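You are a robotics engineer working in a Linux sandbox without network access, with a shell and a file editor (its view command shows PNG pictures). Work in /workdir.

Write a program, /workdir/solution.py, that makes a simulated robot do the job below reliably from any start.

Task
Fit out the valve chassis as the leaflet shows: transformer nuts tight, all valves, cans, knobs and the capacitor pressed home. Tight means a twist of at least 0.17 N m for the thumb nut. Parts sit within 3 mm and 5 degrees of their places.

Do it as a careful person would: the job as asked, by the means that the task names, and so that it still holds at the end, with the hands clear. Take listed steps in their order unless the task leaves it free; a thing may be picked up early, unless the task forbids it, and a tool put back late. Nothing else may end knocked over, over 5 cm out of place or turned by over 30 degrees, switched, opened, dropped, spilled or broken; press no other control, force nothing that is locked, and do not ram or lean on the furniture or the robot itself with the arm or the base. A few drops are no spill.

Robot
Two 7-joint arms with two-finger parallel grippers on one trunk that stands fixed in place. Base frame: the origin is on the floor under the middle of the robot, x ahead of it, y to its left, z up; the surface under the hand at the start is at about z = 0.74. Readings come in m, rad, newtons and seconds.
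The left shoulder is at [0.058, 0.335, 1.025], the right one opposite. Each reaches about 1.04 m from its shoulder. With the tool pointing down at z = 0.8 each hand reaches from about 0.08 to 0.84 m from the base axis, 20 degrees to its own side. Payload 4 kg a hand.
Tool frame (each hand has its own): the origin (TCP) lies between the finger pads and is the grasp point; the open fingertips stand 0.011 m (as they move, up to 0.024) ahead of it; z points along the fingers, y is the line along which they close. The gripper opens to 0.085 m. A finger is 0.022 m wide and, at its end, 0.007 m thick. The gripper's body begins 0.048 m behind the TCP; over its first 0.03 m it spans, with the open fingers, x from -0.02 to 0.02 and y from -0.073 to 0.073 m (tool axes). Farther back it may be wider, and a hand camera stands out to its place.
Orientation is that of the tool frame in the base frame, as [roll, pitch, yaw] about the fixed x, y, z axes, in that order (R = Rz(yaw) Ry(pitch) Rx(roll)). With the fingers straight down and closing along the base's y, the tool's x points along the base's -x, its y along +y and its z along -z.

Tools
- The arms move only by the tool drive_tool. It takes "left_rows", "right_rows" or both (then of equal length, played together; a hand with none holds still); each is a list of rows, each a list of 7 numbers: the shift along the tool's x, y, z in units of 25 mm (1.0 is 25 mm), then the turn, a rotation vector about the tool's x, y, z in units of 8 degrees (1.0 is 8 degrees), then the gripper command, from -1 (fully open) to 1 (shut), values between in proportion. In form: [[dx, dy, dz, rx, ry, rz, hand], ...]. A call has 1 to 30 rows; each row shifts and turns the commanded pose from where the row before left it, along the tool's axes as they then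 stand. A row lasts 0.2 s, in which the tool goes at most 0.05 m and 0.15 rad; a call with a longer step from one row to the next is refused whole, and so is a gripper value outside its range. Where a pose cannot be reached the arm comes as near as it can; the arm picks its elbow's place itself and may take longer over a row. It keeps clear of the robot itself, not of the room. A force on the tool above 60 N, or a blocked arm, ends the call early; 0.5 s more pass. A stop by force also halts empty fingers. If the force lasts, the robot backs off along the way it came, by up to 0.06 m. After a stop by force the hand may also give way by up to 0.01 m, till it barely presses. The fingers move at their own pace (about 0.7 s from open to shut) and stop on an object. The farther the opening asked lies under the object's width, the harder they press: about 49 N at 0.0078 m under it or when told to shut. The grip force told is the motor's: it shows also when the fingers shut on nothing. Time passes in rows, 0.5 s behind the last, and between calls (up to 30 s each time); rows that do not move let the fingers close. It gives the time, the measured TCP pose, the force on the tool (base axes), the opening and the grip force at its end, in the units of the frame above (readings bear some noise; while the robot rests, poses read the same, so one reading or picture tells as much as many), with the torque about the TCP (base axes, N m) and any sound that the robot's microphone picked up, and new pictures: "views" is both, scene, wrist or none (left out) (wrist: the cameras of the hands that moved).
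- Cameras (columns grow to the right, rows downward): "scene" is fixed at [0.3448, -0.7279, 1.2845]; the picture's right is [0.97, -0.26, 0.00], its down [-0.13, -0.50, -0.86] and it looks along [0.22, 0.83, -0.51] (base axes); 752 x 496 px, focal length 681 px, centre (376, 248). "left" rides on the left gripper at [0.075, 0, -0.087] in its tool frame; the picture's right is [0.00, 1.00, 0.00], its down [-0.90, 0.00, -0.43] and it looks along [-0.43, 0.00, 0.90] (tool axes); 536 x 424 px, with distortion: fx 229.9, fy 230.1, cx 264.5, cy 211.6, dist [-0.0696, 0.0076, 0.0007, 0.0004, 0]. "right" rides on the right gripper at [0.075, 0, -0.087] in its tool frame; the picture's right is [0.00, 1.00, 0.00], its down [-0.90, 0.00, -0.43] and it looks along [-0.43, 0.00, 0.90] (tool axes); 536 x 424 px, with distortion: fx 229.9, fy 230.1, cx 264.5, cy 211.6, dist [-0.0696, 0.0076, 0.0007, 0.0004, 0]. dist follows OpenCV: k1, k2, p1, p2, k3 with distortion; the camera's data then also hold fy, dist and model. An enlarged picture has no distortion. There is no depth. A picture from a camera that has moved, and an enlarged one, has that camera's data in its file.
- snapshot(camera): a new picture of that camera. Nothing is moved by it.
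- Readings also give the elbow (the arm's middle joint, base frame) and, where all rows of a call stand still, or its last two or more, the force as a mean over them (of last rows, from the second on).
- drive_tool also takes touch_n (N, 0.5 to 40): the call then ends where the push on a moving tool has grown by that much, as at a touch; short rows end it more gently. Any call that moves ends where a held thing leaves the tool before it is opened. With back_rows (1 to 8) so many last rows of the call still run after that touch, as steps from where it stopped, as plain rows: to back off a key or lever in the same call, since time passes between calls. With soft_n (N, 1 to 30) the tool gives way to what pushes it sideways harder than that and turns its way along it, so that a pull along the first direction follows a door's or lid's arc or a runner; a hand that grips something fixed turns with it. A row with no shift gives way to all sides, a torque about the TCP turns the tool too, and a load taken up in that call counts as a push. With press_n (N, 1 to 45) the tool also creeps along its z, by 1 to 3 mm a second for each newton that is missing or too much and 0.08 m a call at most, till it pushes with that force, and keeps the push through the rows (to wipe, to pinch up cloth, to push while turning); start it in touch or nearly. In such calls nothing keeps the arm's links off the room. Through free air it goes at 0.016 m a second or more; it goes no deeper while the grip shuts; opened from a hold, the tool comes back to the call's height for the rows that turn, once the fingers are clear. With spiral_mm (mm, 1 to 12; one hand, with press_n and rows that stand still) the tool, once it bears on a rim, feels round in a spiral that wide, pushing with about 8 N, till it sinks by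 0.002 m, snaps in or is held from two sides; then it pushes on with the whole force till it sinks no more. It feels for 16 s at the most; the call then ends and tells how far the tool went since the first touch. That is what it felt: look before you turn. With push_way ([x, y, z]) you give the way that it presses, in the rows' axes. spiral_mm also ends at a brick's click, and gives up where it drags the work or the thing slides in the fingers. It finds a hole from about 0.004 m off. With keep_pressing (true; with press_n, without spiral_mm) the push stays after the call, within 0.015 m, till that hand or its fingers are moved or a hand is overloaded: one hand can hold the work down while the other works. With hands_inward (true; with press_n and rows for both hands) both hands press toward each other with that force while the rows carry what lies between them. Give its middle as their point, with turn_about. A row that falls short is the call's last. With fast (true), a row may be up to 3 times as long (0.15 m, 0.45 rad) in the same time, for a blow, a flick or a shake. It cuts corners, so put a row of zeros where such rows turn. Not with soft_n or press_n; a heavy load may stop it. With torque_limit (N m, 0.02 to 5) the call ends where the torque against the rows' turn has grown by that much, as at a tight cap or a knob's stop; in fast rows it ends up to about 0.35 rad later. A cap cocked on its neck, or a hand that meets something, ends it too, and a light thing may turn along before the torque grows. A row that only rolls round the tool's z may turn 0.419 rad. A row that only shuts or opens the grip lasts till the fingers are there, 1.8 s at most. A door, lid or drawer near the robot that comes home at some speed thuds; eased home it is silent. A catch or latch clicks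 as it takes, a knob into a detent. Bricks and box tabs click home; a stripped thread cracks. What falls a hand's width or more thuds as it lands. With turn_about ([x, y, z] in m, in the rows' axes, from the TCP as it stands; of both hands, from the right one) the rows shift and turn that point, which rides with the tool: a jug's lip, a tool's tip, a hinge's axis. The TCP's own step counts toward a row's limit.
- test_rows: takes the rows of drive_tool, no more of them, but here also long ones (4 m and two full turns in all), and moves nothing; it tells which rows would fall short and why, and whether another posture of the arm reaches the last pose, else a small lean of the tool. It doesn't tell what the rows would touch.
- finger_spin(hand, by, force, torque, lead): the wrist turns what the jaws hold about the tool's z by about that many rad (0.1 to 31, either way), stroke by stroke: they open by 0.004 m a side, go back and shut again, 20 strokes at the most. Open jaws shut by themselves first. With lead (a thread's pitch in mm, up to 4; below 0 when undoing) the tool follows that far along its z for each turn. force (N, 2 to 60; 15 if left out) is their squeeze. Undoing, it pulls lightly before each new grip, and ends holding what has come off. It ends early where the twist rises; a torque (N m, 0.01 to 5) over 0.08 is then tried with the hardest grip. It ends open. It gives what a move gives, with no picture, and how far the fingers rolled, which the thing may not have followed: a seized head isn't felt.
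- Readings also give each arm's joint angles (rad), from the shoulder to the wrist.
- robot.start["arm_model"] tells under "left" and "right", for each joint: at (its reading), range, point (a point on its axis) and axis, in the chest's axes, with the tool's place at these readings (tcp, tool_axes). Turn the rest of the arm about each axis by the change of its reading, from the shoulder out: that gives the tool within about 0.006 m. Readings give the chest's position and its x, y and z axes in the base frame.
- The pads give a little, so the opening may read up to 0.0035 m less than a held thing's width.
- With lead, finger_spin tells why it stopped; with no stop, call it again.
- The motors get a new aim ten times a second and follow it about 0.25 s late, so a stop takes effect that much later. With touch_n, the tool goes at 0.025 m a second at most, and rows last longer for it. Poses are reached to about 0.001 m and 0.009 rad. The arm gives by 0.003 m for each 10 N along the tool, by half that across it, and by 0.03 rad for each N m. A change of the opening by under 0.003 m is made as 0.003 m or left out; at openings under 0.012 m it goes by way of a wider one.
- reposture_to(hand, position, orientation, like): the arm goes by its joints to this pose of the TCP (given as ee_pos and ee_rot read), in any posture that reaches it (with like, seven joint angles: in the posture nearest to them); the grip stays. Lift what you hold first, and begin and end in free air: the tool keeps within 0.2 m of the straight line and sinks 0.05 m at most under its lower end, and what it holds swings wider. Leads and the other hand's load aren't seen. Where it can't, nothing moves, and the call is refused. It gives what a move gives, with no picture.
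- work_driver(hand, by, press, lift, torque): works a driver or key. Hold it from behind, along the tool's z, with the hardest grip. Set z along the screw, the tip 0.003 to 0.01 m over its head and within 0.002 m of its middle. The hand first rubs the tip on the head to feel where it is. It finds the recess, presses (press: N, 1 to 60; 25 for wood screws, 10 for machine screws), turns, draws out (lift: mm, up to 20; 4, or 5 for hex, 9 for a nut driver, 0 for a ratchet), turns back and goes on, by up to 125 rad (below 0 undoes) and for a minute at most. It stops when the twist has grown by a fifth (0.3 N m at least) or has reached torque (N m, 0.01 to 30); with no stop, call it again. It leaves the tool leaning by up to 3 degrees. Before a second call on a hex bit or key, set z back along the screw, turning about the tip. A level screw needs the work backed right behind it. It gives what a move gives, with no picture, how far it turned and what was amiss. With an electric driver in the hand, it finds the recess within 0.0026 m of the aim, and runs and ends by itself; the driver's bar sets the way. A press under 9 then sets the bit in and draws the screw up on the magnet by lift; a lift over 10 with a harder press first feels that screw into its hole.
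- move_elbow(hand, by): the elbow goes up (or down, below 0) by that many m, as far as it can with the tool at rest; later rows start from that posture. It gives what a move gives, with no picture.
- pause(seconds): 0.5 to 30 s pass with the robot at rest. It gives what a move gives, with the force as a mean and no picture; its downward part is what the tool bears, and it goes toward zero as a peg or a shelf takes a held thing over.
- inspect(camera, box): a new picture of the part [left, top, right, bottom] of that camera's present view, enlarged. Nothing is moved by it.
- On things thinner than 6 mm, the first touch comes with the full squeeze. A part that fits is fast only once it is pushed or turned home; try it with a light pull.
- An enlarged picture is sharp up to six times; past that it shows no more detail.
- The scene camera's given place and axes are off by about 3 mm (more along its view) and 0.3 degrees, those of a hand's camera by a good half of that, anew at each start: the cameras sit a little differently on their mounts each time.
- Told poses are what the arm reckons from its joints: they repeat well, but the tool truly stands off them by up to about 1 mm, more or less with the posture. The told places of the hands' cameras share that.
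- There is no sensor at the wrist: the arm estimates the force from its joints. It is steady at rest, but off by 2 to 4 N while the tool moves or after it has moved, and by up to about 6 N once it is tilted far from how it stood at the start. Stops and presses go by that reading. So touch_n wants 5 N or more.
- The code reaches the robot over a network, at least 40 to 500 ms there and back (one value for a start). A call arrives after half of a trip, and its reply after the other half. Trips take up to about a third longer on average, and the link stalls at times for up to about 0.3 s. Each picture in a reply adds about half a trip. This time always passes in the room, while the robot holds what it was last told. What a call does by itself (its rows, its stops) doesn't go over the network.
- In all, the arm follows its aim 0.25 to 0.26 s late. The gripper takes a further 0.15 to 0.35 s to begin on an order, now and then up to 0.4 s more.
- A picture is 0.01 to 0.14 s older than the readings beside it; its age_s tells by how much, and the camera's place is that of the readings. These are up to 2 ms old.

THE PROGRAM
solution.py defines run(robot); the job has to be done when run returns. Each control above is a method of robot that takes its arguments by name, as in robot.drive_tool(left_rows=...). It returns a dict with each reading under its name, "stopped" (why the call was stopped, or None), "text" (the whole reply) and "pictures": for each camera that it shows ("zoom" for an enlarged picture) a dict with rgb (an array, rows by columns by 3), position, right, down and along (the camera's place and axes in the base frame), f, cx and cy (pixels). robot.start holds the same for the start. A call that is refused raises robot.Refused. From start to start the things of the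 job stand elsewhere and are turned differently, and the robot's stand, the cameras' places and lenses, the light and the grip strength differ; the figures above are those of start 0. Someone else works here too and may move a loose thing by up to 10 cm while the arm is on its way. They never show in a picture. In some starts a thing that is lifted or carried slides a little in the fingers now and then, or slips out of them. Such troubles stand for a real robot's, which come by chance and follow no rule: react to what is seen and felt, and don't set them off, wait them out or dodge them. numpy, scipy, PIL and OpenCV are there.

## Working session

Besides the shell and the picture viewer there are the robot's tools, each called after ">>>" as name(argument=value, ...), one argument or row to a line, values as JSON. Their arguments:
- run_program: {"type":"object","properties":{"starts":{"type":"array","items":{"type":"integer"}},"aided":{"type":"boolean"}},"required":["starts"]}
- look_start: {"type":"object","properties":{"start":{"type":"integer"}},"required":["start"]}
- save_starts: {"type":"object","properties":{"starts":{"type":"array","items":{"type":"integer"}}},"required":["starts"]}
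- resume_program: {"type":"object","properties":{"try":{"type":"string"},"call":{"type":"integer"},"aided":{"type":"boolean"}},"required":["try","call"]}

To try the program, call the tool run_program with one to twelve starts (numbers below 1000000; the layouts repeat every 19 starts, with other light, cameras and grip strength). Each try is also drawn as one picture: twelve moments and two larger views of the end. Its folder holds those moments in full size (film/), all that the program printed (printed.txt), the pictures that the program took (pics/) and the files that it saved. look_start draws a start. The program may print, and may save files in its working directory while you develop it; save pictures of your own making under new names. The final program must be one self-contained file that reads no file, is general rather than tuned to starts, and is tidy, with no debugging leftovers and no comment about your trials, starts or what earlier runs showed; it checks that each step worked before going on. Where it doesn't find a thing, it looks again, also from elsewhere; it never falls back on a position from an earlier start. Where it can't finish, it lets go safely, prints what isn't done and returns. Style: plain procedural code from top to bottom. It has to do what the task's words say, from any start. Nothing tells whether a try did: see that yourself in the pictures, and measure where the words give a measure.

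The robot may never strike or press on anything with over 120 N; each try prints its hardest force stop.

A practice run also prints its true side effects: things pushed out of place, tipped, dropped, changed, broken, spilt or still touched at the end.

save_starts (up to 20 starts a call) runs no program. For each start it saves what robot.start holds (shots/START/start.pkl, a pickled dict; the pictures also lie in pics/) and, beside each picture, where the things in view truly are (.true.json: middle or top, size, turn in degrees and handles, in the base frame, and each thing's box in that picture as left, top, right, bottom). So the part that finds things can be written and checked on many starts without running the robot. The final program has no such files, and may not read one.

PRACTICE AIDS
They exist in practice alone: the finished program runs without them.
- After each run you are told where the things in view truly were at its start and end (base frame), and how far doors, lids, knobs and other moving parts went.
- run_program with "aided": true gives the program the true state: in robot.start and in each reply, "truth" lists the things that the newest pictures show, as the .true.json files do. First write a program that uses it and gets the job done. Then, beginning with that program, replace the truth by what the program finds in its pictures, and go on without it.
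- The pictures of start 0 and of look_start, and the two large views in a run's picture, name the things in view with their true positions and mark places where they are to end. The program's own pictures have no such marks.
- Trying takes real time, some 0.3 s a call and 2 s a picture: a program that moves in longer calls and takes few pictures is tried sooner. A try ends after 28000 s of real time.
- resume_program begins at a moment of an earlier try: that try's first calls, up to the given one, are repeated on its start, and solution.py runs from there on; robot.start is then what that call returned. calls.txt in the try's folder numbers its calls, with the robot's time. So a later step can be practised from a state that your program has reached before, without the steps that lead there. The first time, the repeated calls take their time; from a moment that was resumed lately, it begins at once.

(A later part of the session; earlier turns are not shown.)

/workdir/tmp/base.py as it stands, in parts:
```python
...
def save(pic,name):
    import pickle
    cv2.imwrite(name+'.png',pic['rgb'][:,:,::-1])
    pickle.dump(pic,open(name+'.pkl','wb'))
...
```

>>> run_program(
  starts=[300,301,302,303,304,305,306,307,308,309,310,311],
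)

```text
start 300: the program ran to its end; ended at 1375 s after 468 calls; force stops 0; side effects: none; picture: runs/031_start300/film.png
truly, at the start (base frame, m): valve chassis middle [0.593, 0.096, 0.785], turned -90.0 degrees; mains transformer middle [0.719, 0.457, 0.758], turned -85.0 degrees; small valve middle [0.497, -0.141, 0.749], turned 179.0 degrees; small valve middle [0.638, -0.397, 0.749], turned -157.0 degrees; small valve middle [0.675, -0.144, 0.749], turned 168.0 degrees; tall valve middle [0.513, -0.261, 0.751], turned 175.0 degrees; tall valve middle [0.733, -0.103, 0.751], turned -63.0 degrees; tall valve middle [0.705, -0.372, 0.751], turned -47.0 degrees; large valve middle [0.342, -0.091, 0.755], turned -170.0 degrees; copper coil can middle [0.464, 0.505, 0.753], turned 133.0 degrees; copper coil can middle [0.485, 0.3, 0.753], turned -4.0 degrees; smoothing capacitor middle [0.655, 0.328, 0.755], turned 117.0 degrees; screening can middle [0.914, -0.147, 0.753], turned 131.0 degrees; screening can middle [0.812, -0.152, 0.769], turned -114.0 degrees; screening can middle [0.778, -0.225, 0.753], turned 87.0 degrees; control knob middle [0.74, 0.229, 0.749], turned 18.0 degrees
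truly, at the end (base frame, m): valve chassis middle [0.593, 0.096, 0.785], turned -90.0 degrees; mains transformer middle [0.619, 0.204, 0.804], turned -90.0 degrees; small valve middle [0.591, 0.056, 0.813], turned -100.0 degrees; small valve middle [0.591, -0.024, 0.813], turned -97.0 degrees; tall valve middle [0.644, -0.025, 0.824], turned 146.0 degrees; tall valve middle [0.644, 0.026, 0.824], turned -113.0 degrees; tall valve middle [0.644, 0.076, 0.824], turned -113.0 degrees; large valve middle [0.644, 0.134, 0.832], turned -83.0 degrees; copper coil can middle [0.591, 0.016, 0.816], turned 151.0 degrees; copper coil can middle [0.591, 0.096, 0.816], turned -56.0 degrees; smoothing capacitor middle [0.538, 0.203, 0.82], turned 136.0 degrees; screening can middle [0.591, -0.024, 0.816], turned -120.0 degrees; screening can middle [0.591, 0.136, 0.816], turned -76.0 degrees; screening can middle [0.591, 0.056, 0.816], turned -129.0 degrees; control knob middle [0.536, -0.004, 0.799], turned -1.0 degrees; control knob middle [0.536, 0.076, 0.799], turned 167.0 degrees
Setback: the jaws did not close on a coil can.

start 301: the program ran to its end; ended at 1274 s after 473 calls; force stops 0; side effects: none; picture: runs/031_start301/film.png
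truly, at the start (base frame, m): valve chassis middle [0.478, 0.227, 0.785], turned 18.0 degrees; mains transformer middle [0.756, 0.637, 0.758], turned -86.0 degrees; small valve middle [0.739, 0.077, 0.749], turned 93.0 degrees; small valve middle [0.762, -0.24, 0.749], turned -153.0 degrees; small valve middle [0.721, -0.224, 0.749], turned 129.0 degrees; tall valve middle [0.503, -0.075, 0.751], turned 171.0 degrees; tall valve middle [0.767, -0.105, 0.751], turned -125.0 degrees; tall valve middle [0.696, 0.031, 0.751], turned 111.0 degrees; large valve middle [0.516, -0.274, 0.755], turned -134.0 degrees; copper coil can middle [0.677, 0.523, 0.753], turned -28.0 degrees; copper coil can middle [0.416, 0.577, 0.753], turned -128.0 degrees; smoothing capacitor middle [0.38, 0.453, 0.755], turned -32.0 degrees; screening can middle [0.792, -0.003, 0.753], turned -24.0 degrees; screening can middle [0.697, 0.146, 0.753], turned -60.0 degrees; screening can middle [0.71, -0.12, 0.753], turned 27.0 degrees; control knob middle [0.444, 0.381, 0.749], turned 173.0 degrees
truly, at the end (base frame, m): valve chassis middle [0.478, 0.227, 0.785], turned 18.0 degrees; mains transformer middle [0.367, 0.218, 0.804], turned 18.0 degrees; small valve middle [0.592, 0.262, 0.813], turned -93.0 degrees; small valve middle [0.516, 0.237, 0.813], turned -80.0 degrees; tall valve middle [0.481, 0.283, 0.824], turned -92.0 degrees; tall valve middle [0.575, 0.313, 0.824], turned -66.0 degrees; tall valve middle [0.528, 0.297, 0.824], turned 135.0 degrees; large valve middle [0.425, 0.265, 0.832], turned -80.0 degrees; copper coil can middle [0.478, 0.225, 0.816], turned 138.0 degrees; copper coil can middle [0.554, 0.249, 0.816], turned 137.0 degrees; smoothing capacitor middle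 [0.391, 0.142, 0.82], turned 127.0 degrees; screening can middle [0.593, 0.262, 0.816], turned -121.0 degrees; screening can middle [0.516, 0.237, 0.815], turned 154.0 degrees; screening can middle [0.44, 0.213, 0.816], turned -132.0 degrees; control knob middle [0.59, 0.203, 0.799], turned 120.0 degrees; control knob middle [0.514, 0.179, 0.799], turned 118.0 degrees
Setback: the jaws did not close on a nut.

start 302: the program ran to its end; ended at 1153 s after 419 calls; force stops 0; side effects: none; picture: runs/031_start302/film.png
truly, at the start (base frame, m): valve chassis middle [0.533, 0.15, 0.785], turned 179.0 degrees; mains transformer middle [0.856, 0.422, 0.758], turned -12.0 degrees; small valve middle [0.541, -0.247, 0.749], turned -14.0 degrees; small valve middle [0.749, -0.049, 0.749], turned 168.0 degrees; small valve middle [0.73, 0.023, 0.749], turned -48.0 degrees; tall valve middle [0.641, -0.023, 0.751], turned -22.0 degrees; tall valve middle [0.682, 0.041, 0.751], turned 124.0 degrees; tall valve middle [0.746, -0.159, 0.751], turned -88.0 degrees; large valve middle [0.477, -0.381, 0.755], turned -76.0 degrees; copper coil can middle [0.638, 0.296, 0.753], turned 44.0 degrees; copper coil can middle [0.732, 0.3, 0.753], turned 131.0 degrees; smoothing capacitor middle [0.614, 0.566, 0.755], turned 4.0 degrees; screening can middle [0.513, -0.008, 0.753], turned -26.0 degrees; screening can middle [0.419, -0.054, 0.753], turned 43.0 degrees; screening can middle [0.894, -0.235, 0.753], turned 158.0 degrees; control knob middle [0.427, 0.364, 0.749], turned 162.0 degrees
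truly, at the end (base frame, m): valve chassis middle [0.533, 0.15, 0.785], turned 178.0 degrees; mains transformer middle [0.641, 0.121, 0.804], turned -2.0 degrees; small valve middle [0.413, 0.155, 0.813], turned -114.0 degrees; small valve middle [0.493, 0.153, 0.813], turned -96.0 degrees; tall valve middle [0.512, 0.099, 0.824], turned -99.0 degrees; tall valve middle [0.411, 0.101, 0.824], turned 156.0 degrees; tall valve middle [0.462, 0.1, 0.824], turned -98.0 degrees; large valve middle [0.569, 0.098, 0.832], turned -99.0 degrees; copper coil can middle [0.453, 0.154, 0.816], turned 58.0 degrees; copper coil can middle [0.533, 0.152, 0.816], turned 118.0 degrees; smoothing capacitor middle [0.641, 0.2, 0.821], turned 133.0 degrees; screening can middle [0.573, 0.151, 0.816], turned -151.0 degrees; screening can middle [0.493, 0.153, 0.816], turned 149.0 degrees; screening can middle [0.413, 0.155, 0.816], turned -136.0 degrees; control knob middle [0.515, 0.208, 0.799], turned -152.0 degrees; control knob middle [0.435, 0.21, 0.799], turned 54.0 degrees

start 303: the program ran to its end; ended at 1210 s after 417 calls; force stops 0; side effects: none; picture: runs/031_start303/film.png
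truly, at the start (base frame, m): valve chassis middle [0.558, -0.012, 0.785], turned -1.0 degrees; mains transformer middle [0.662, 0.139, 0.758], turned -10.0 degrees; small valve middle [0.786, -0.412, 0.749], turned -64.0 degrees; small valve middle [0.853, -0.354, 0.749], turned 161.0 degrees; small valve middle [0.755, -0.36, 0.749], turned 134.0 degrees; tall valve middle [0.768, -0.028, 0.751], turned -118.0 degrees; tall valve middle [0.656, -0.482, 0.751], turned -77.0 degrees; tall valve middle [0.68, -0.335, 0.785], turned -90.0 degrees; large valve middle [0.484, -0.303, 0.755], turned 121.0 degrees; copper coil can middle [0.445, 0.136, 0.753], turned -153.0 degrees; copper coil can middle [0.746, 0.397, 0.753], turned 55.0 degrees; smoothing capacitor middle [0.785, 0.277, 0.755], turned -22.0 degrees; screening can middle [0.782, -0.313, 0.753], turned -168.0 degrees; screening can middle [0.671, -0.143, 0.753], turned -156.0 degrees; screening can middle [0.785, -0.202, 0.753], turned -87.0 degrees; control knob middle [0.509, 0.368, 0.749], turned 64.0 degrees
truly, at the end (base frame, m): valve chassis middle [0.557, -0.012, 0.785], turned -1.0 degrees; mains transformer middle [0.45, 0.016, 0.804], turned 179.0 degrees; small valve middle [0.517, -0.013, 0.813], turned -129.0 degrees; small valve middle [0.677, -0.017, 0.813], turned -114.0 degrees; small valve middle [0.597, -0.015, 0.813], turned -99.0 degrees; tall valve middle [0.678, 0.038, 0.824], turned -114.0 degrees; tall valve middle [0.628, 0.039, 0.824], turned -99.0 degrees; tall valve middle [0.578, 0.039, 0.824], turned -72.0 degrees; large valve middle [0.52, 0.041, 0.832], turned -99.0 degrees; copper coil can middle [0.637, -0.016, 0.816], turned -126.0 degrees; copper coil can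 middle [0.557, -0.014, 0.816], turned 115.0 degrees; smoothing capacitor middle [0.448, -0.064, 0.82], turned 133.0 degrees; screening can middle [0.517, -0.013, 0.816], turned -152.0 degrees; screening can middle [0.597, -0.015, 0.816], turned -152.0 degrees; screening can middle [0.677, -0.017, 0.816], turned -125.0 degrees; control knob middle [0.656, -0.071, 0.799], turned 82.0 degrees

start 304: the program ran to its end; ended at 1242 s after 482 calls; force stops 0; side effects: none; picture: runs/031_start304/film.png
truly, at the start (base frame, m): valve chassis middle [0.501, 0.113, 0.785], turned -25.0 degrees; mains transformer middle [0.465, 0.385, 0.758], turned 105.0 degrees; small valve middle [0.691, -0.149, 0.749], turned -67.0 degrees; small valve middle [0.557, -0.062, 0.749], turned -121.0 degrees; small valve middle [0.492, -0.157, 0.749], turned 144.0 degrees; tall valve middle [0.636, -0.053, 0.751], turned 53.0 degrees; tall valve middle [0.769, 0.176, 0.751], turned -60.0 degrees; tall valve middle [0.749, -0.289, 0.751], turned 79.0 degrees; large valve middle [0.707, -0.202, 0.755], turned -34.0 degrees; copper coil can middle [0.594, 0.305, 0.753], turned -7.0 degrees; copper coil can middle [0.527, 0.346, 0.753], turned -176.0 degrees; smoothing capacitor middle [0.688, 0.335, 0.755], turned 72.0 degrees; screening can middle [0.755, -0.054, 0.753], turned 115.0 degrees; screening can middle [0.824, -0.148, 0.753], turned -110.0 degrees; screening can middle [0.724, 0.049, 0.753], turned 45.0 degrees; control knob middle [0.821, 0.428, 0.749], turned -37.0 degrees
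truly, at the end (base frame, m): valve chassis middle [0.501, 0.113, 0.785], turned -25.0 degrees; mains transformer middle [0.414, 0.182, 0.804], turned 155.0 degrees; small valve middle [0.609, 0.06, 0.813], turned -138.0 degrees; small valve middle [0.536, 0.094, 0.813], turned 132.0 degrees; small valve middle [0.463, 0.128, 0.813], turned 163.0 degrees; tall valve middle [0.631, 0.11, 0.824], turned -104.0 degrees; tall valve middle [0.586, 0.131, 0.824], turned -111.0 degrees; tall valve middle [0.541, 0.152, 0.824], turned -92.0 degrees; large valve middle [0.488, 0.176, 0.832], turned 178.0 degrees; copper coil can middle [0.5, 0.111, 0.816], turned 67.0 degrees; copper coil can middle [0.572, 0.077, 0.816], turned -160.0 degrees; smoothing capacitor middle [0.379, 0.109, 0.821], turned 140.0 degrees; screening can middle [0.536, 0.094, 0.816], turned 126.0 degrees; screening can middle [0.609, 0.06, 0.816], turned -147.0 degrees; screening can middle [0.464, 0.128, 0.816], turned 135.0 degrees; control knob middle [0.567, 0.019, 0.799], turned -28.0 degrees
Setback: the nut slipped out of the fingers.
Setback: the coil can came out again.

start 305: the program ran to its end; ended at 1120 s after 408 calls; force stops 0; side effects: none; picture: runs/031_start305/film.png
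truly, at the start (base frame, m): valve chassis middle [0.495, 0.169, 0.785], turned 6.0 degrees; mains transformer middle [0.744, 0.549, 0.758], turned 105.0 degrees; small valve middle [0.618, -0.305, 0.749], turned 53.0 degrees; small valve middle [0.781, -0.007, 0.749], turned -94.0 degrees; small valve middle [0.785, -0.235, 0.749], turned 27.0 degrees; tall valve middle [0.535, -0.308, 0.751], turned -122.0 degrees; tall valve middle [0.704, -0.236, 0.751], turned -101.0 degrees; tall valve middle [0.487, -0.031, 0.751], turned -112.0 degrees; large valve middle [0.4, -0.117, 0.755], turned -84.0 degrees; copper coil can middle [0.478, 0.433, 0.753], turned 34.0 degrees; copper coil can middle [0.724, 0.232, 0.753], turned -10.0 degrees; smoothing capacitor middle [0.689, 0.425, 0.755], turned -84.0 degrees; screening can middle [0.723, -0.341, 0.753], turned -126.0 degrees; screening can middle [0.492, -0.131, 0.753], turned 143.0 degrees; screening can middle [0.724, -0.157, 0.753], turned -143.0 degrees; control knob middle [0.5, 0.346, 0.749], turned -28.0 degrees
truly, at the end (base frame, m): valve chassis middle [0.494, 0.169, 0.785], turned 6.0 degrees; mains transformer middle [0.384, 0.183, 0.804], turned -174.0 degrees; small valve middle [0.455, 0.163, 0.813], turned -121.0 degrees; small valve middle [0.534, 0.171, 0.813], turned -92.0 degrees; small valve middle [0.614, 0.18, 0.813], turned -98.0 degrees; tall valve middle [0.608, 0.234, 0.824], turned -91.0 degrees; tall valve middle [0.508, 0.223, 0.824], turned -74.0 degrees; tall valve middle [0.558, 0.228, 0.824], turned -77.0 degrees; large valve middle [0.45, 0.215, 0.832], turned 164.0 degrees; copper coil can middle [0.574, 0.176, 0.816], turned 136.0 degrees; copper coil can middle [0.494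, 0.167, 0.816], turned 126.0 degrees; smoothing capacitor middle [0.392, 0.103, 0.82], turned 142.0 degrees; screening can middle [0.534, 0.171, 0.816], turned -159.0 degrees; screening can middle [0.455, 0.163, 0.816], turned 156.0 degrees; screening can middle [0.614, 0.18, 0.816], turned -129.0 degrees; control knob middle [0.6, 0.123, 0.799], turned -52.0 degrees

start 306: the program ran to its end; ended at 1307 s after 430 calls; force stops 1, the hardest at 60 N; side effects: none; picture: runs/031_start306/film.png
truly, at the start (base frame, m): valve chassis middle [0.59, 0.1, 0.785], turned -90.0 degrees; mains transformer middle [0.681, 0.383, 0.758], turned -94.0 degrees; small valve middle [0.414, -0.037, 0.749], turned 122.0 degrees; small valve middle [0.717, 0.057, 0.749], turned 85.0 degrees; small valve middle [0.721, -0.113, 0.749], turned 119.0 degrees; tall valve middle [0.719, -0.041, 0.751], turned 75.0 degrees; tall valve middle [0.64, -0.393, 0.751], turned -79.0 degrees; tall valve middle [0.746, -0.206, 0.751], turned 93.0 degrees; large valve middle [0.404, 0.023, 0.755], turned 138.0 degrees; copper coil can middle [0.656, 0.458, 0.753], turned -173.0 degrees; copper coil can middle [0.458, 0.171, 0.753], turned 87.0 degrees; smoothing capacitor middle [0.734, 0.177, 0.755], turned 32.0 degrees; screening can middle [0.4, -0.341, 0.753], turned -150.0 degrees; screening can middle [0.825, -0.268, 0.753], turned 0.0 degrees; screening can middle [0.81, -0.137, 0.753], turned -41.0 degrees; control knob middle [0.547, 0.592, 0.749], turned -58.0 degrees
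truly, at the end (base frame, m): valve chassis middle [0.59, 0.1, 0.785], turned -90.0 degrees; mains transformer middle [0.617, 0.208, 0.804], turned -90.0 degrees; small valve middle [0.588, 0.14, 0.813], turned -83.0 degrees; small valve middle [0.588, 0.06, 0.813], turned -98.0 degrees; tall valve middle [0.642, -0.02, 0.824], turned -99.0 degrees; tall valve middle [0.641, 0.08, 0.824], turned -112.0 degrees; tall valve middle [0.641, 0.03, 0.824], turned -113.0 degrees; large valve middle [0.641, 0.138, 0.832], turned -82.0 degrees; copper coil can middle [0.588, 0.02, 0.816], turned 150.0 degrees; copper coil can middle [0.588, 0.1, 0.816], turned 167.0 degrees; smoothing capacitor middle [0.535, 0.207, 0.82], turned 135.0 degrees; screening can middle [0.588, 0.06, 0.816], turned -124.0 degrees; screening can middle [0.588, 0.14, 0.816], turned -105.0 degrees; screening can middle [0.588, -0.02, 0.816], turned -119.0 degrees; control knob middle [0.533, 0.08, 0.799], turned -98.0 degrees; control knob middle [0.533, 0.0, 0.799], turned -52.0 degrees
Setback: the transformer is no longer where it was.

start 307: the program ran to its end; ended at 1220 s after 417 calls; force stops 0; side effects: none; picture: runs/031_start307/film.png
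truly, at the start (base frame, m): valve chassis middle [0.647, -0.003, 0.785], turned -106.0 degrees; mains transformer middle [0.694, 0.471, 0.758], turned 85.0 degrees; small valve middle [0.789, -0.361, 0.749], turned 99.0 degrees; small valve middle [0.482, 0.009, 0.749], turned -173.0 degrees; small valve middle [0.72, -0.434, 0.749], turned 142.0 degrees; tall valve middle [0.506, -0.183, 0.751], turned -16.0 degrees; tall valve middle [0.75, -0.474, 0.751], turned -149.0 degrees; tall valve middle [0.75, -0.326, 0.751], turned -118.0 degrees; large valve middle [0.814, -0.461, 0.755], turned -124.0 degrees; copper coil can middle [0.715, 0.395, 0.753], turned 64.0 degrees; copper coil can middle [0.392, 0.246, 0.753], turned 61.0 degrees; smoothing capacitor middle [0.609, 0.183, 0.756], turned -66.0 degrees; screening can middle [0.447, -0.332, 0.753], turned -64.0 degrees; screening can middle [0.75, -0.225, 0.753], turned 78.0 degrees; screening can middle [0.527, -0.504, 0.753], turned -41.0 degrees; control knob middle [0.478, 0.264, 0.749], turned 0.0 degrees
truly, at the end (base frame, m): valve chassis middle [0.647, -0.003, 0.785], turned -105.0 degrees; mains transformer middle [0.701, 0.095, 0.804], turned 75.0 degrees; small valve middle [0.613, -0.118, 0.813], turned 126.0 degrees; small valve middle [0.634, -0.041, 0.813], turned 142.0 degrees; small valve middle [0.655, 0.037, 0.813], turned -143.0 degrees; tall valve middle [0.691, -0.036, 0.824], turned 155.0 degrees; tall valve middle [0.665, -0.132, 0.824], turned -127.0 degrees; tall valve middle [0.678, -0.084, 0.824], turned -143.0 degrees; large valve middle [0.706, 0.021, 0.832], turned -98.0 degrees; copper coil can middle [0.645, -0.002, 0.816], turned 150.0 degrees; copper coil can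 middle [0.624, -0.079, 0.816], turned 146.0 degrees; smoothing capacitor middle [0.623, 0.116, 0.82], turned 36.0 degrees; screening can middle [0.634, -0.041, 0.816], turned -122.0 degrees; screening can middle [0.613, -0.118, 0.816], turned -135.0 degrees; screening can middle [0.655, 0.036, 0.816], turned -121.0 degrees; control knob middle [0.587, -0.007, 0.799], turned -50.0 degrees

start 308: the program ran to its end; ended at 1257 s after 416 calls; force stops 0; side effects: none; picture: runs/031_start308/film.png
truly, at the start (base frame, m): valve chassis middle [0.432, 0.127, 0.785], turned -144.0 degrees; mains transformer middle [0.748, 0.517, 0.758], turned -109.0 degrees; small valve middle [0.727, 0.031, 0.749], turned 84.0 degrees; small valve middle [0.506, -0.24, 0.749], turned 171.0 degrees; small valve middle [0.756, -0.163, 0.749], turned 78.0 degrees; tall valve middle [0.68, -0.164, 0.751], turned -163.0 degrees; tall valve middle [0.699, -0.292, 0.751], turned 64.0 degrees; tall valve middle [0.765, -0.248, 0.751], turned 64.0 degrees; large valve middle [0.457, -0.141, 0.755], turned -2.0 degrees; copper coil can middle [0.733, 0.267, 0.753], turned 149.0 degrees; copper coil can middle [0.724, 0.358, 0.753], turned -118.0 degrees; smoothing capacitor middle [0.72, 0.149, 0.755], turned 12.0 degrees; screening can middle [0.669, -0.405, 0.753], turned 119.0 degrees; screening can middle [0.65, -0.007, 0.753], turned -135.0 degrees; screening can middle [0.753, -0.037, 0.753], turned 78.0 degrees; control knob middle [0.636, 0.538, 0.749], turned -100.0 degrees
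truly, at the end (base frame, m): valve chassis middle [0.432, 0.127, 0.785], turned -144.0 degrees; mains transformer middle [0.535, 0.17, 0.804], turned 36.0 degrees; small valve middle [0.334, 0.057, 0.813], turned -167.0 degrees; small valve middle [0.463, 0.152, 0.813], turned -165.0 degrees; tall valve middle [0.366, 0.014, 0.824], turned -76.0 degrees; tall valve middle [0.446, 0.073, 0.824], turned -77.0 degrees; tall valve middle [0.406, 0.044, 0.824], turned -67.0 degrees; large valve middle [0.493, 0.107, 0.832], turned 164.0 degrees; copper coil can middle [0.366, 0.081, 0.816], turned 107.0 degrees; copper coil can middle [0.431, 0.128, 0.816], turned 157.0 degrees; smoothing capacitor middle [0.487, 0.234, 0.82], turned 153.0 degrees; screening can middle [0.399, 0.105, 0.816], turned -129.0 degrees; screening can middle [0.463, 0.152, 0.816], turned -114.0 degrees; screening can middle [0.334, 0.057, 0.816], turned 163.0 degrees; control knob middle [0.318, 0.114, 0.799], turned -104.0 degrees; control knob middle [0.382, 0.161, 0.799], turned 45.0 degrees

start 309: the program ran to its end; ended at 1418 s after 548 calls; force stops 0; side effects: none; picture: runs/031_start309/film.png
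truly, at the start (base frame, m): valve chassis middle [0.499, 0.186, 0.785], turned 80.0 degrees; mains transformer middle [0.722, 0.63, 0.758], turned -38.0 degrees; small valve middle [0.57, -0.307, 0.749], turned 157.0 degrees; small valve middle [0.67, 0.072, 0.749], turned 130.0 degrees; small valve middle [0.652, 0.012, 0.749], turned 66.0 degrees; tall valve middle [0.492, -0.013, 0.751], turned -88.0 degrees; tall valve middle [0.726, 0.161, 0.751], turned 36.0 degrees; tall valve middle [0.831, -0.216, 0.751], turned 46.0 degrees; large valve middle [0.83, -0.292, 0.755], turned -40.0 degrees; copper coil can middle [0.645, 0.129, 0.753], turned 31.0 degrees; copper coil can middle [0.68, 0.461, 0.753], turned -177.0 degrees; smoothing capacitor middle [0.665, 0.539, 0.755], turned -23.0 degrees; screening can middle [0.353, -0.038, 0.753], turned -18.0 degrees; screening can middle [0.655, -0.369, 0.753], turned 81.0 degrees; screening can middle [0.767, -0.038, 0.753], turned 63.0 degrees; control knob middle [0.651, 0.222, 0.749], turned -141.0 degrees
truly, at the end (base frame, m): valve chassis middle [0.473, 0.136, 0.785], turned 91.0 degrees; mains transformer middle [0.45, 0.028, 0.804], turned 91.0 degrees; small valve middle [0.476, 0.096, 0.813], turned 142.0 degrees; small valve middle [0.474, 0.177, 0.813], turned -82.0 degrees; tall valve middle [0.418, 0.255, 0.824], turned 174.0 degrees; tall valve middle [0.421, 0.155, 0.824], turned 158.0 degrees; tall valve middle [0.419, 0.205, 0.824], turned -156.0 degrees; large valve middle [0.422, 0.097, 0.832], turned -162.0 degrees; copper coil can middle [0.473, 0.216, 0.816], turned 150.0 degrees; copper coil can middle [0.475, 0.136, 0.816], turned -149.0 degrees; smoothing capacitor middle [0.53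, 0.03, 0.82], turned 122.0 degrees; screening can middle [0.472, 0.256, 0.816], turned -104.0 degrees; screening can middle [0.476, 0.096, 0.816], turned -118.0 degrees; screening can middle [0.474, 0.176, 0.816], turned -106.0 degrees; control knob middle [0.53, 0.158, 0.799], turned -165.0 degrees; control knob middle [0.528, 0.238, 0.799], turned 64.0 degrees
Setback: the transformer does not go over its stud.
Setback: the transformer slipped out of the fingers.
Setback: the tall valve is no longer where it was.

start 310: the program ran to its end; ended at 1268 s after 396 calls; force stops 0; side effects: none; picture: runs/031_start310/film.png
truly, at the start (base frame, m): valve chassis middle [0.519, 0.024, 0.785], turned -3.0 degrees; mains transformer middle [0.846, 0.338, 0.758], turned 90.0 degrees; small valve middle [0.659, -0.169, 0.749], turned 101.0 degrees; small valve middle [0.477, -0.116, 0.749], turned -175.0 degrees; small valve middle [0.495, -0.217, 0.749], turned -42.0 degrees; tall valve middle [0.593, -0.461, 0.751], turned 32.0 degrees; tall valve middle [0.699, -0.427, 0.751], turned -139.0 degrees; tall valve middle [0.495, -0.27, 0.751], turned 145.0 degrees; large valve middle [0.769, -0.176, 0.755], turned 27.0 degrees; copper coil can middle [0.514, 0.315, 0.753], turned 88.0 degrees; copper coil can middle [0.485, 0.185, 0.753], turned 57.0 degrees; smoothing capacitor middle [0.371, 0.236, 0.755], turned -135.0 degrees; screening can middle [0.831, -0.334, 0.753], turned -48.0 degrees; screening can middle [0.717, -0.306, 0.753], turned 161.0 degrees; screening can middle [0.738, -0.08, 0.753], turned 157.0 degrees; control knob middle [0.769, 0.009, 0.749], turned -29.0 degrees
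truly, at the end (base frame, m): valve chassis middle [0.519, 0.024, 0.785], turned -3.0 degrees; mains transformer middle [0.413, 0.055, 0.804], turned -3.0 degrees; small valve middle [0.479, 0.024, 0.813], turned -131.0 degrees; small valve middle [0.558, 0.019, 0.813], turned 169.0 degrees; small valve middle [0.638, 0.015, 0.813], turned -117.0 degrees; tall valve middle [0.541, 0.075, 0.824], turned -101.0 degrees; tall valve middle [0.591, 0.072, 0.824], turned -101.0 degrees; tall valve middle [0.641, 0.069, 0.824], turned -73.0 degrees; large valve middle [0.483, 0.077, 0.832], turned -89.0 degrees; copper coil can middle [0.598, 0.017, 0.816], turned 53.0 degrees; copper coil can middle [0.518, 0.022, 0.816], turned 116.0 degrees; smoothing capacitor middle [0.408, -0.025, 0.82], turned -138.0 degrees; screening can middle [0.638, 0.015, 0.816], turned -127.0 degrees; screening can middle [0.479, 0.024, 0.816], turned -153.0 degrees; screening can middle [0.558, 0.019, 0.816], turned -153.0 degrees; control knob middle [0.615, -0.039, 0.799], turned -92.0 degrees

start 311: the program ran to its end; ended at 1393 s after 551 calls; force stops 0; side effects: none; picture: runs/031_start311/film.png
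truly, at the start (base frame, m): valve chassis middle [0.514, 0.19, 0.785], turned -3.0 degrees; mains transformer middle [0.745, 0.612, 0.758], turned -2.0 degrees; small valve middle [0.555, 0.061, 0.749], turned 50.0 degrees; small valve middle [0.486, -0.133, 0.749], turned 118.0 degrees; small valve middle [0.699, -0.213, 0.749], turned -18.0 degrees; tall valve middle [0.739, -0.041, 0.751], turned 79.0 degrees; tall valve middle [0.551, -0.32, 0.751], turned -23.0 degrees; tall valve middle [0.501, -0.066, 0.751], turned 60.0 degrees; large valve middle [0.853, -0.223, 0.755], turned -138.0 degrees; copper coil can middle [0.483, 0.349, 0.753], turned -15.0 degrees; copper coil can middle [0.707, 0.238, 0.753], turned -106.0 degrees; smoothing capacitor middle [0.673, 0.524, 0.755], turned -35.0 degrees; screening can middle [0.616, 0.039, 0.753], turned 71.0 degrees; screening can middle [0.825, -0.126, 0.753], turned 41.0 degrees; screening can middle [0.618, -0.346, 0.753], turned -49.0 degrees; control knob middle [0.737, 0.35, 0.749], turned -79.0 degrees
truly, at the end (base frame, m): valve chassis middle [0.514, 0.19, 0.785], turned -3.0 degrees; mains transformer middle [0.407, 0.22, 0.804], turned -3.0 degrees; small valve middle [0.474, 0.19, 0.813], turned -131.0 degrees; small valve middle [0.554, 0.186, 0.813], turned -85.0 degrees; small valve middle [0.634, 0.182, 0.813], turned -116.0 degrees; tall valve middle [0.636, 0.236, 0.824], turned -59.0 degrees; tall valve middle [0.536, 0.241, 0.824], turned -86.0 degrees; tall valve middle [0.586, 0.239, 0.824], turned -85.0 degrees; large valve middle [0.478, 0.244, 0.832], turned -95.0 degrees; copper coil can middle [0.514, 0.188, 0.816], turned 112.0 degrees; copper coil can middle [0.594, 0.184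, 0.816], turned -156.0 degrees; smoothing capacitor middle [0.404, 0.141, 0.82], turned 136.0 degrees; screening can middle [0.554, 0.186, 0.816], turned -153.0 degrees; screening can middle [0.634, 0.182, 0.816], turned -137.0 degrees; screening can middle [0.474, 0.19, 0.816], turned -153.0 degrees; control knob middle [0.611, 0.128, 0.799], turned -71.0 degrees
Setback: the capacitor did not stay in its socket.
Setback: the large valve slipped out of the fingers.
```

```bash
cd /workdir; ls runs/031_start309 runs/031_start309/film; ls runs/031_start309/pics | head -5; ls runs/031_start309/pics | wc -l; head -c 3000 runs/031_start309/calls.txt
```

```text
runs/031_start309:
calls.txt
film
film.png
pics
printed.txt
solution.py

runs/031_start309/film:
00_0s.png
01_33s.png
02_84s.png
03_126s.png
04_185s.png
05_283s.png
06_384s.png
07_589s.png
08_780s.png
09_965s.png
10_1189s.png
11_1418s.png
000_left.json
000_left.png
000_right.json
000_right.png
000_scene.json
262
1 2.0 s move_elbow
2 6.4 s drive_tool
3 6.5 s inspect
4 6.6 s inspect
5 8.2 s drive_tool
6 8.2 s inspect
7 8.3 s inspect
8 10.5 s drive_tool
9 10.5 s inspect
10 10.6 s inspect
11 12.1 s drive_tool
12 12.2 s inspect
13 12.3 s inspect
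14 14.7 s drive_tool
15 14.7 s inspect
16 14.8 s inspect
17 17.0 s drive_tool
18 17.0 s inspect
19 17.1 s inspect
20 19.6 s drive_tool
21 19.6 s inspect
22 19.7 s inspect
23 21.8 s drive_tool
24 21.9 s inspect
25 22.0 s inspect
26 23.3 s drive_tool
27 23.4 s inspect
28 23.4 s inspect
29 33.1 s drive_tool
30 33.2 s inspect
31 39.4 s drive_tool
32 39.5 s inspect
33 44.2 s drive_tool
34 44.2 s inspect
35 50.6 s drive_tool
36 50.6 s inspect
37 78.7 s drive_tool
38 78.8 s inspect
39 80.6 s drive_tool
40 82.5 s drive_tool
41 84.2 s drive_tool
42 86.4 s drive_tool
43 90.6 s drive_tool
44 91.3 s drive_tool
45 91.4 s inspect
46 94.5 s drive_tool
47 95.3 s drive_tool
48 95.3 s inspect
49 96.3 s drive_tool
50 96.4 s inspect
51 97.4 s drive_tool
52 97.4 s inspect
53 103.5 s drive_tool
54 104.2 s drive_tool
55 105.1 s drive_tool
56 105.2 s inspect
57 106.0 s drive_tool
58 106.7 s drive_tool
59 108.7 s drive_tool
60 125.8 s drive_tool
61 127.5 s drive_tool
62 129.0 s drive_tool
63 131.2 s drive_tool
64 140.6 s drive_tool
65 141.6 s drive_tool
66 142.3 s drive_tool
67 144.4 s drive_tool
68 161.6 s drive_tool
69 162.7 s drive_tool
70 163.6 s drive_tool
71 165.8 s drive_tool
72 166.9 s drive_tool
73 168.1 s drive_tool
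74 169.6 s drive_tool
75 173.8 s drive_tool
76 173.8 s inspect
77 173.9 s inspect
78 176.3 s drive_tool
79 176.3 s inspect
80 176.4 s inspect
81 177.9 s drive_tool
82 177.9 s inspect
83 178.0 s inspect
84 180.2 s drive_tool
85 180.2 s inspect
86 180.3 s inspect
87 182.5 s drive_tool
88 182.5 s inspect
89 182.6 s inspect
90 184.8 s drive_tool
91 184.8 s inspect
92 184.9 s inspect
93 187.3 s drive_tool
94 187.3 s inspect
95 187.4 s inspect
96 189.8 s drive_tool
97 189.9 s inspect
98 190.0 s inspect
99 192.1 s drive_tool
100 192.2 s inspect
101 192.3 s inspect
102 224.9 s drive_tool
103 224.9 s inspect
104 227.3 s drive_tool
105 229.4 s drive_tool
106 231.1 s drive_tool
107 233.8 s drive_tool
108 239.4 s drive_tool
109 242.0 s drive_tool
110 242.0 s inspect
111 242.1 s inspect
112 244.5 s drive_tool
113 244.5 s inspect
114 244.6 s inspect
115 246.3 s drive_tool
116 246.3 s inspect
117 246.4 s inspect
118 247.8 s drive_tool
119 247.9 s inspect
120 247.9 s inspect
121 250.2 s drive_tool
122 250.2 s inspect
123 250.3 s inspect
124 251.9 s drive_tool
125 251.9 s inspect
126 252.0 s inspect
127 254.4 s drive_tool
128 254.4 s inspect
129 254.5 s inspect
130 256.7 s drive_tool
131 256.7 s inspect
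132 256.8 s inspect
133 258.3 s drive_tool
134 258.3 s inspect
135 258.4 s inspect
136 282.6 s drive_tool
137 282.7 s inspect
138 284.3 s drive_tool
139 286.5 s drive_tool
140 288.3 s drive_tool
141 290.8 s drive_tool
142 293.4 s drive_tool
143 293.4 s inspect
144 295.0 s drive_tool
145 295.7 s drive_tool
146 299.1 s drive_tool
147 300.3 
```

View /workdir/runs/031_start309/film.png

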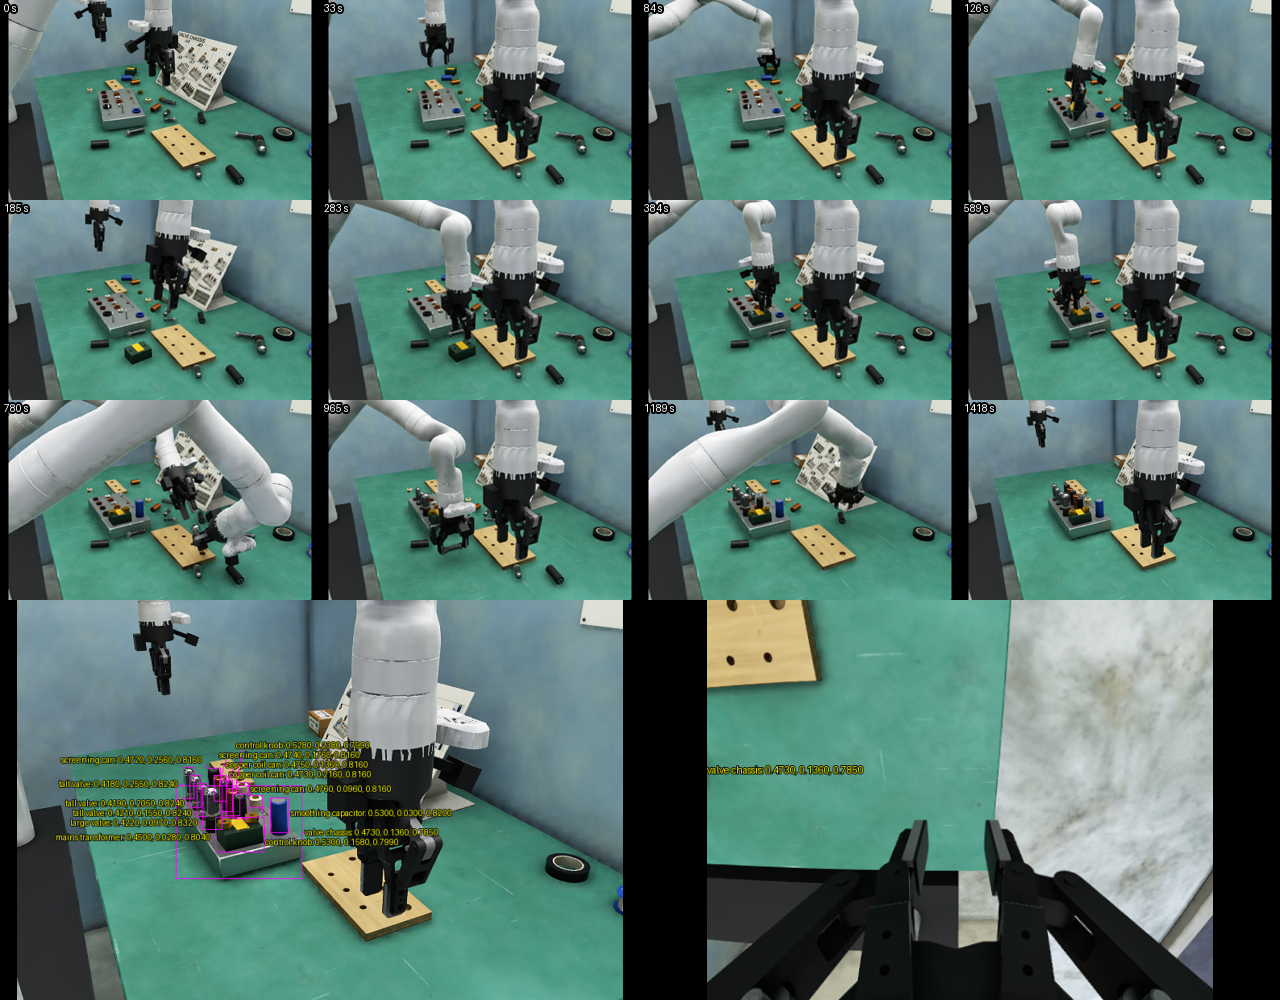

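```bash
cd /workdir && ls runs/031_start309/pics | sed -n 1,120p | tr '\n' ' '; cat runs/031_start309/printed.txt; cat tmp/mont.py | head -30; cat exp/dev.py
```

```text
000_left.json 000_left.png 000_right.json 000_right.png 000_scene.json 000_scene.png 004_zoom.json 004_zoom.png 005_zoom.json 005_zoom.png 007_zoom.json 007_zoom.png 008_zoom.json 008_zoom.png 010_zoom.json 010_zoom.png 011_zoom.json 011_zoom.png 014_zoom.json 014_zoom.png 015_zoom.json 015_zoom.png 017_zoom.json 017_zoom.png 018_zoom.json 018_zoom.png 020_zoom.json 020_zoom.png 021_zoom.json 021_zoom.png 024_zoom.json 024_zoom.png 025_zoom.json 025_zoom.png 027_zoom.json 027_zoom.png 028_zoom.json 028_zoom.png 030_zoom.json 030_zoom.png 031_zoom.json 031_zoom.png 034_zoom.json 034_zoom.png 037_zoom.json 037_zoom.png 039_zoom.json 039_zoom.png 042_zoom.json 042_zoom.png 045_zoom.json 045_zoom.png 054_zoom.json 054_zoom.png 057_zoom.json 057_zoom.png 060_zoom.json 060_zoom.png 062_zoom.json 062_zoom.png 067_zoom.json 067_zoom.png 091_zoom.json 091_zoom.png 092_zoom.json 092_zoom.png 094_zoom.json 094_zoom.png 095_zoom.json 095_zoom.png 097_zoom.json 097_zoom.png 098_zoom.json 098_zoom.png 100_zoom.json 100_zoom.png 101_zoom.json 101_zoom.png 103_zoom.json 103_zoom.png 104_zoom.json 104_zoom.png 107_zoom.json 107_zoom.png 108_zoom.json 108_zoom.png 110_zoom.json 110_zoom.png 111_zoom.json 111_zoom.png 113_zoom.json 113_zoom.png 114_zoom.json 114_zoom.png 116_zoom.json 116_zoom.png 117_zoom.json 117_zoom.png 120_zoom.json 120_zoom.png 128_zoom.json 128_zoom.png 129_zoom.json 129_zoom.png 131_zoom.json 131_zoom.png 132_zoom.json 132_zoom.png 134_zoom.json 134_zoom.png 135_zoom.json 135_zoom.png 137_zoom.json 137_zoom.png 138_zoom.json 138_zoom.png 140_zoom.json 140_zoom.png 141_zoom.json 141_zoom.png Setback: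 the transformer does not go over its stud.
Setback: the transformer slipped out of the fingers.
Setback: the tall valve is no longer where it was.
import sys
from PIL import Image
# mont.py out cols [-r] files
out=sys.argv[1]; cols=int(sys.argv[2]); fs=sys.argv[3:]
rot=False
if fs[0]=='-r': rot=True; fs=fs[1:]
sc=1
if fs[0].startswith('-s'): sc=float(fs[0][2:]); fs=fs[1:]
ims=[Image.open(f).convert('RGB') for f in fs]
if rot: ims=[i.rotate(180) for i in ims]
if sc!=1: ims=[i.resize((int(i.width*sc),int(i.height*sc)),Image.LANCZOS) for i in ims]
w=max(i.width for i in ims);h=max(i.height for i in ims)
rows=(len(ims)+cols-1)//cols
im=Image.new('RGB',(w*cols,h*rows))
for j,i in enumerate(ims): im.paste(i,((j%cols)*w,(j//cols)*h))
im.save(out)

# ================= development harness
import os,pickle,time,traceback,json
np.set_printoptions(suppress=True,linewidth=250,precision=4,legacy='1.25')
START=int(os.getcwd().rsplit('start',1)[1].split('_')[0]) if 'start' in os.getcwd() else 0
CFG=json.load(open('/workdir/exp/cfg.json'))
MINE=CFG.get(str(START),CFG.get('all',{}))
if 'steps' in MINE: STEPS=[STEPS[i] for i in MINE['steps']]
if 'weak' in MINE: GRIP_SHARE=MINE['weak']
if 'slant' in MINE: PRESS_SLANT=MINE['slant']
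LOG=open('log.txt','w');T0=time.time();JOB=[None]
DROPPED=set();_rs=np.random.RandomState(START);PLAN=[('hand_over' if _rs.rand()<.3 else 'approach',_rs.uniform(.35,1.1)) for _ in range(18)]
def log(*a): print(*a,file=LOG,flush=True)
BASE={'stopped','text','time_s','truth','pictures','chest position','chest axes'}|{h+k for h in HANDS for k in ('_ee_pos','_ee_rot','_force','_wrist_torque','_width','_grip_force','_joint angles','_elbow')}
class Spy:
    def __init__(s,r): s.r=r;s.start=r.start;s.Refused=r.Refused;s.n=0;s.last=r.start
    def __getattr__(s,name):
        def call(**k):
            fn='>'.join(f.name for f in traceback.extract_stack()[:-1] if f.name in OURS and f.name not in('run','drive','glide','send','fit_part','call','install'))
            job=JOB[0];drop=None
            if name=='drive_tool' and MINE.get('drops') and job and 'travel' in fn and len(job.fitted) not in DROPPED:
                phase,frac=PLAN[len(job.fitted)];h=[h for h in HANDS if job.hold[h] and h+'_rows' in k]
                if h and (phase in fn or 'approach' in fn):
                    h=h[0];DROPPED.add(len(job.fitted));rows=k[h+'_rows'];cut=max(int(frac*len(rows))-2,0);g=1-2*(s.last[h+'_width']+.014)/.085
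                    for a in [a for a in k if a.endswith('t_rows')]: k[a]=(k[a]+[[0]*6+k[a][-1][6:]]*4)[:cut+4]
                    k[h+'_rows']=k[h+'_rows'][:cut]+[r[:6]+[max(g,-1)] for r in k[h+'_rows'][cut:]];drop=h;log('--- INJECTED DROP',fn,cut,len(rows))
            try: r=getattr(s.r,name)(**k);s.n+=1
            except s.Refused as e: log('REFUSED',name,fn,e);raise
            if drop: r['stopped']='the held thing left the tool'
            if name=='inspect':
                pickle.dump(dict(r['pictures']['zoom'],hand=k['camera'],fn=fn),open(f'pic{s.n:03d}.pkl','wb'));log(s.n,fn,'PIC',k['camera']);return r
            hs=[h for h in HANDS if h+'_rows' in k or k.get('hand')==h];opt={a:b for a,b in k.items() if 'rows' not in a and a not in('views','push_way','hand')}
            log(s.n,round(r['time_s'],1),fn,name[:5],max([len(k[a]) for a in k if a.endswith('t_rows')]+[0]),opt or '',*[f"{h[0].upper()} {np.array(r[h+'_ee_pos'])} F{r[h+'_force']} w{r[h+'_width']} g{r[h+'_grip_force']} J{np.round(r[h+'_joint angles'],2)}" for h in hs],
                ('STOP '+r['stopped'][-70:]) if r['stopped'] else '',{a:r[a] for a in r if a not in BASE and 'allow' not in a and 'mean' not in a} or '')
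            s.last=r;return r
        return call
OURS={n for n,f in list(globals().items()) if callable(f) and getattr(f,'__module__',None)==run.__module__}
def state(job): return {k:v for k,v in job.__dict__.items() if k not in('robot','now')}
def wrap(name,before=None,after=None):
    f=globals()[name]
    def w(*a,**k):
        if before: before(*a,**k)
        r=f(*a,**k)
        if after: after(r,*a,**k)
        return r
    globals()[name]=w
def brief(p): return f"{p.kind} {p.centre} ax{np.round(p.axes[:,2],2)} fit {p.fit:.2f}"
def b_fit(job,kind,place):
    JOB[0]=job
    log('=== STEP',len(job.fitted),kind,'call',job.robot.n,'real',round(time.time()-T0));d=state(job);d['views']=[];pickle.dump(d,open(f'state{job.robot.n:03d}.pkl','wb'))
wrap('fit_part',b_fit)
def a_survey(r,job):
    log('chassis',job.chassis.centre,np.degrees(turn_vector(job.chassis.axes)[2]),'mount',job.mount,'wall',job.wall,[(f.kind,round(f.fit,2)) for f in job.furniture]);[log('  ',brief(p)) for p in job.loose]
    pickle.dump(state(job),open(f'survey{job.robot.n:03d}.pkl','wb'))
wrap('survey',None,a_survey)
wrap('find_parts',lambda job,views:setattr(job,'views',views))
wrap('look_closely',lambda job,hand,p:log('  before',brief(p)),lambda r,job,hand,p:log('  after ',brief(p)))
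wrap('pick',None,lambda p,job,*a:log('  picked',p.hand,'cost',round(p.cost,1),'way',round(p.way.cost,1),'aside',p.aside,'hold',brief(p.hold),'recv',p.receiving and brief(p.receiving)))
wrap('approach',None,lambda r,job,*a:log('  home',r[0],'chassis',job.chassis.centre,round(np.degrees(turn_vector(job.chassis.axes)[2]),2)))
_Ti=Trouble.__init__
Trouble.__init__=lambda s,m:(log('!!! TROUBLE',m),_Ti(s,m))[1]
if 'load' in MINE:
    _survey=survey
    def survey(job):
        if MINE.get('load'):
            job.__dict__.update(pickle.load(open(MINE.pop('load'),'rb')));job.aim={h:pose_of(job,h) for h in HANDS}
        else: _survey(job)
if MINE.get('capsize'):
    _fp=fit_part;TODO=dict(MINE['capsize']);_bs=base_shows
    def fit_part(job,kind,place):
        global base_shows
        if TODO.get(kind):
            TODO[kind]-=1;parts=[p for p in job.loose if p.kind==kind];p=next((p for p in parts if capsized(p)),parts[0]);p.axes=flipped(p).axes;log('--- CAPSIZING',brief(p))
            job.loose=[q for q in job.loose if q.kind!=kind or q is p];base_shows=lambda *a:not _bs(*a)
        elif kind in TODO and any(capsized(p) for p in job.loose if p.kind==kind): job.loose=[q for q in job.loose if q.kind!=kind or capsized(q)]
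        try: _fp(job,kind,place)
        finally: base_shows=_bs
_run=run
def run(robot):
    try: _run(Spy(robot))
    except Exception: traceback.print_exc(limit=-4,file=LOG);LOG.flush();raise
    log('END real',round(time.time()-T0))
```

```bash
cd /workdir && P=runs/031_start309/pics; python3 tmp/mont.py tmp/m.png 3 -s0.55 $P/042_zoom.png $P/045_zoom.png $P/054_zoom.png $P/057_zoom.png $P/060_zoom.png $P/062_zoom.png $P/067_zoom.png runs/031_start309/film/02_84s.png runs/031_start309/film/03_126s.png; python3 -c "
from PIL import Image; print(Image.open('tmp/m.png').size)"
```

```text
(1056, 693)
```

View /workdir/tmp/m.png

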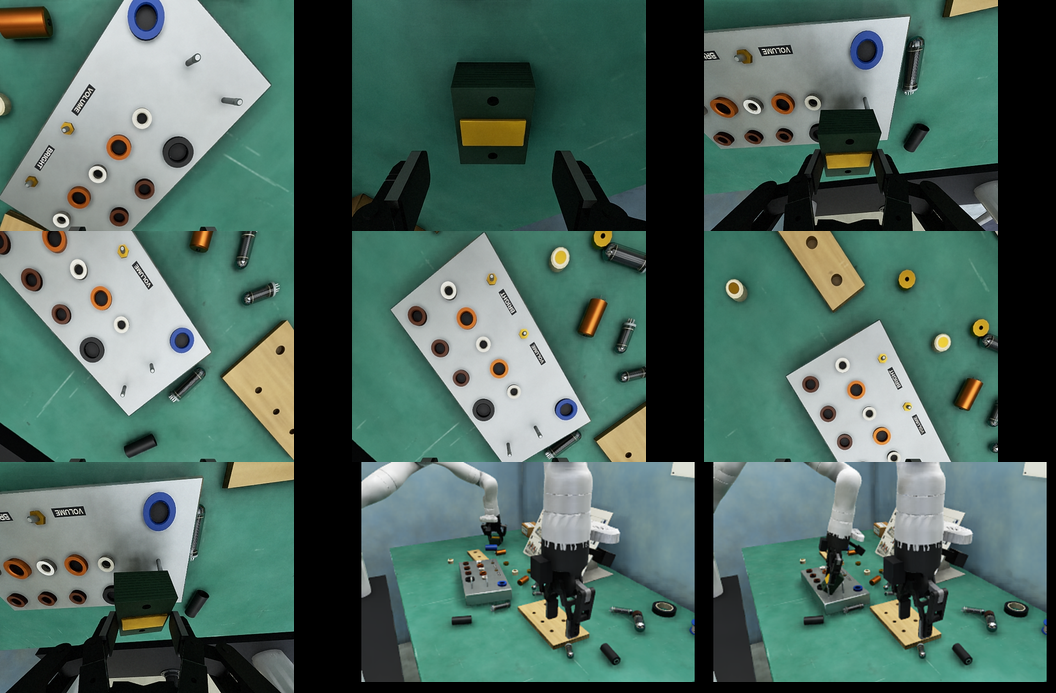

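```bash
cd /workdir && cat tmp/ends.py; ls runs/031_start303/film; python3 - <<'E'
from PIL import Image
import glob
print(Image.open(sorted(glob.glob('runs/031_start303/film/*'))[-1]).size)
E
for s in 300 301 302 303 304 305 306 307 308 309 310 311; do echo -n "$s: "; grep -c finger_spin runs/031_start$s/calls.txt; done
```

```text
import sys
exec(open('/workdir/tmp/dev.py').read())
L=[]
for d in sorted(glob.glob(f'/workdir/runs/{sys.argv[1]}_*')):
    im=cv2.imread(sorted(glob.glob(d+'/film/*.png'))[-1])[:,:,::-1];print(d,im.shape,sorted(glob.glob(d+'/film/*.png'))[-1][-14:])
    im=np.ascontiguousarray(im);cv2.putText(im,d.split('_')[-1],(3,14),0,.5,(255,255,0),1);L.append(im)
show(grid(L,2))
00_0s.png
01_24s.png
02_46s.png
03_102s.png
04_132s.png
05_263s.png
06_432s.png
07_574s.png
08_708s.png
09_879s.png
10_1028s.png
11_1210s.png
(640, 400)
300: 6
301: 6
302: 6
303: 6
304: 6
305: 6
306: 6
307: 6
308: 6
309: 6
310: 6
311: 6
```

```bash
cd /workdir && python3 - <<'E'
from PIL import Image, ImageDraw
import glob
ims=[]
for d in sorted(glob.glob('runs/031_*')):
    f=sorted(glob.glob(d+'/pics/*_zoom.png'),key=lambda f:int(f.split('/')[-1].split('_')[0]))[-1]
    im=Image.open(f).convert('RGB');ImageDraw.Draw(im).text((4,4),d[-3:],fill=(255,255,0));ims.append(im)
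print(ims[0].size)
for k in range(2):
    w,h=ims[0].size
    M=Image.new('RGB',(3*w,2*h))
    for j,i in enumerate(ims[6*k:6*k+6]): M.paste(i,((j%3)*w,(j//3)*h))
    M.save(f'tmp/last{k}.png')
E
```

```text
(536, 421)
```

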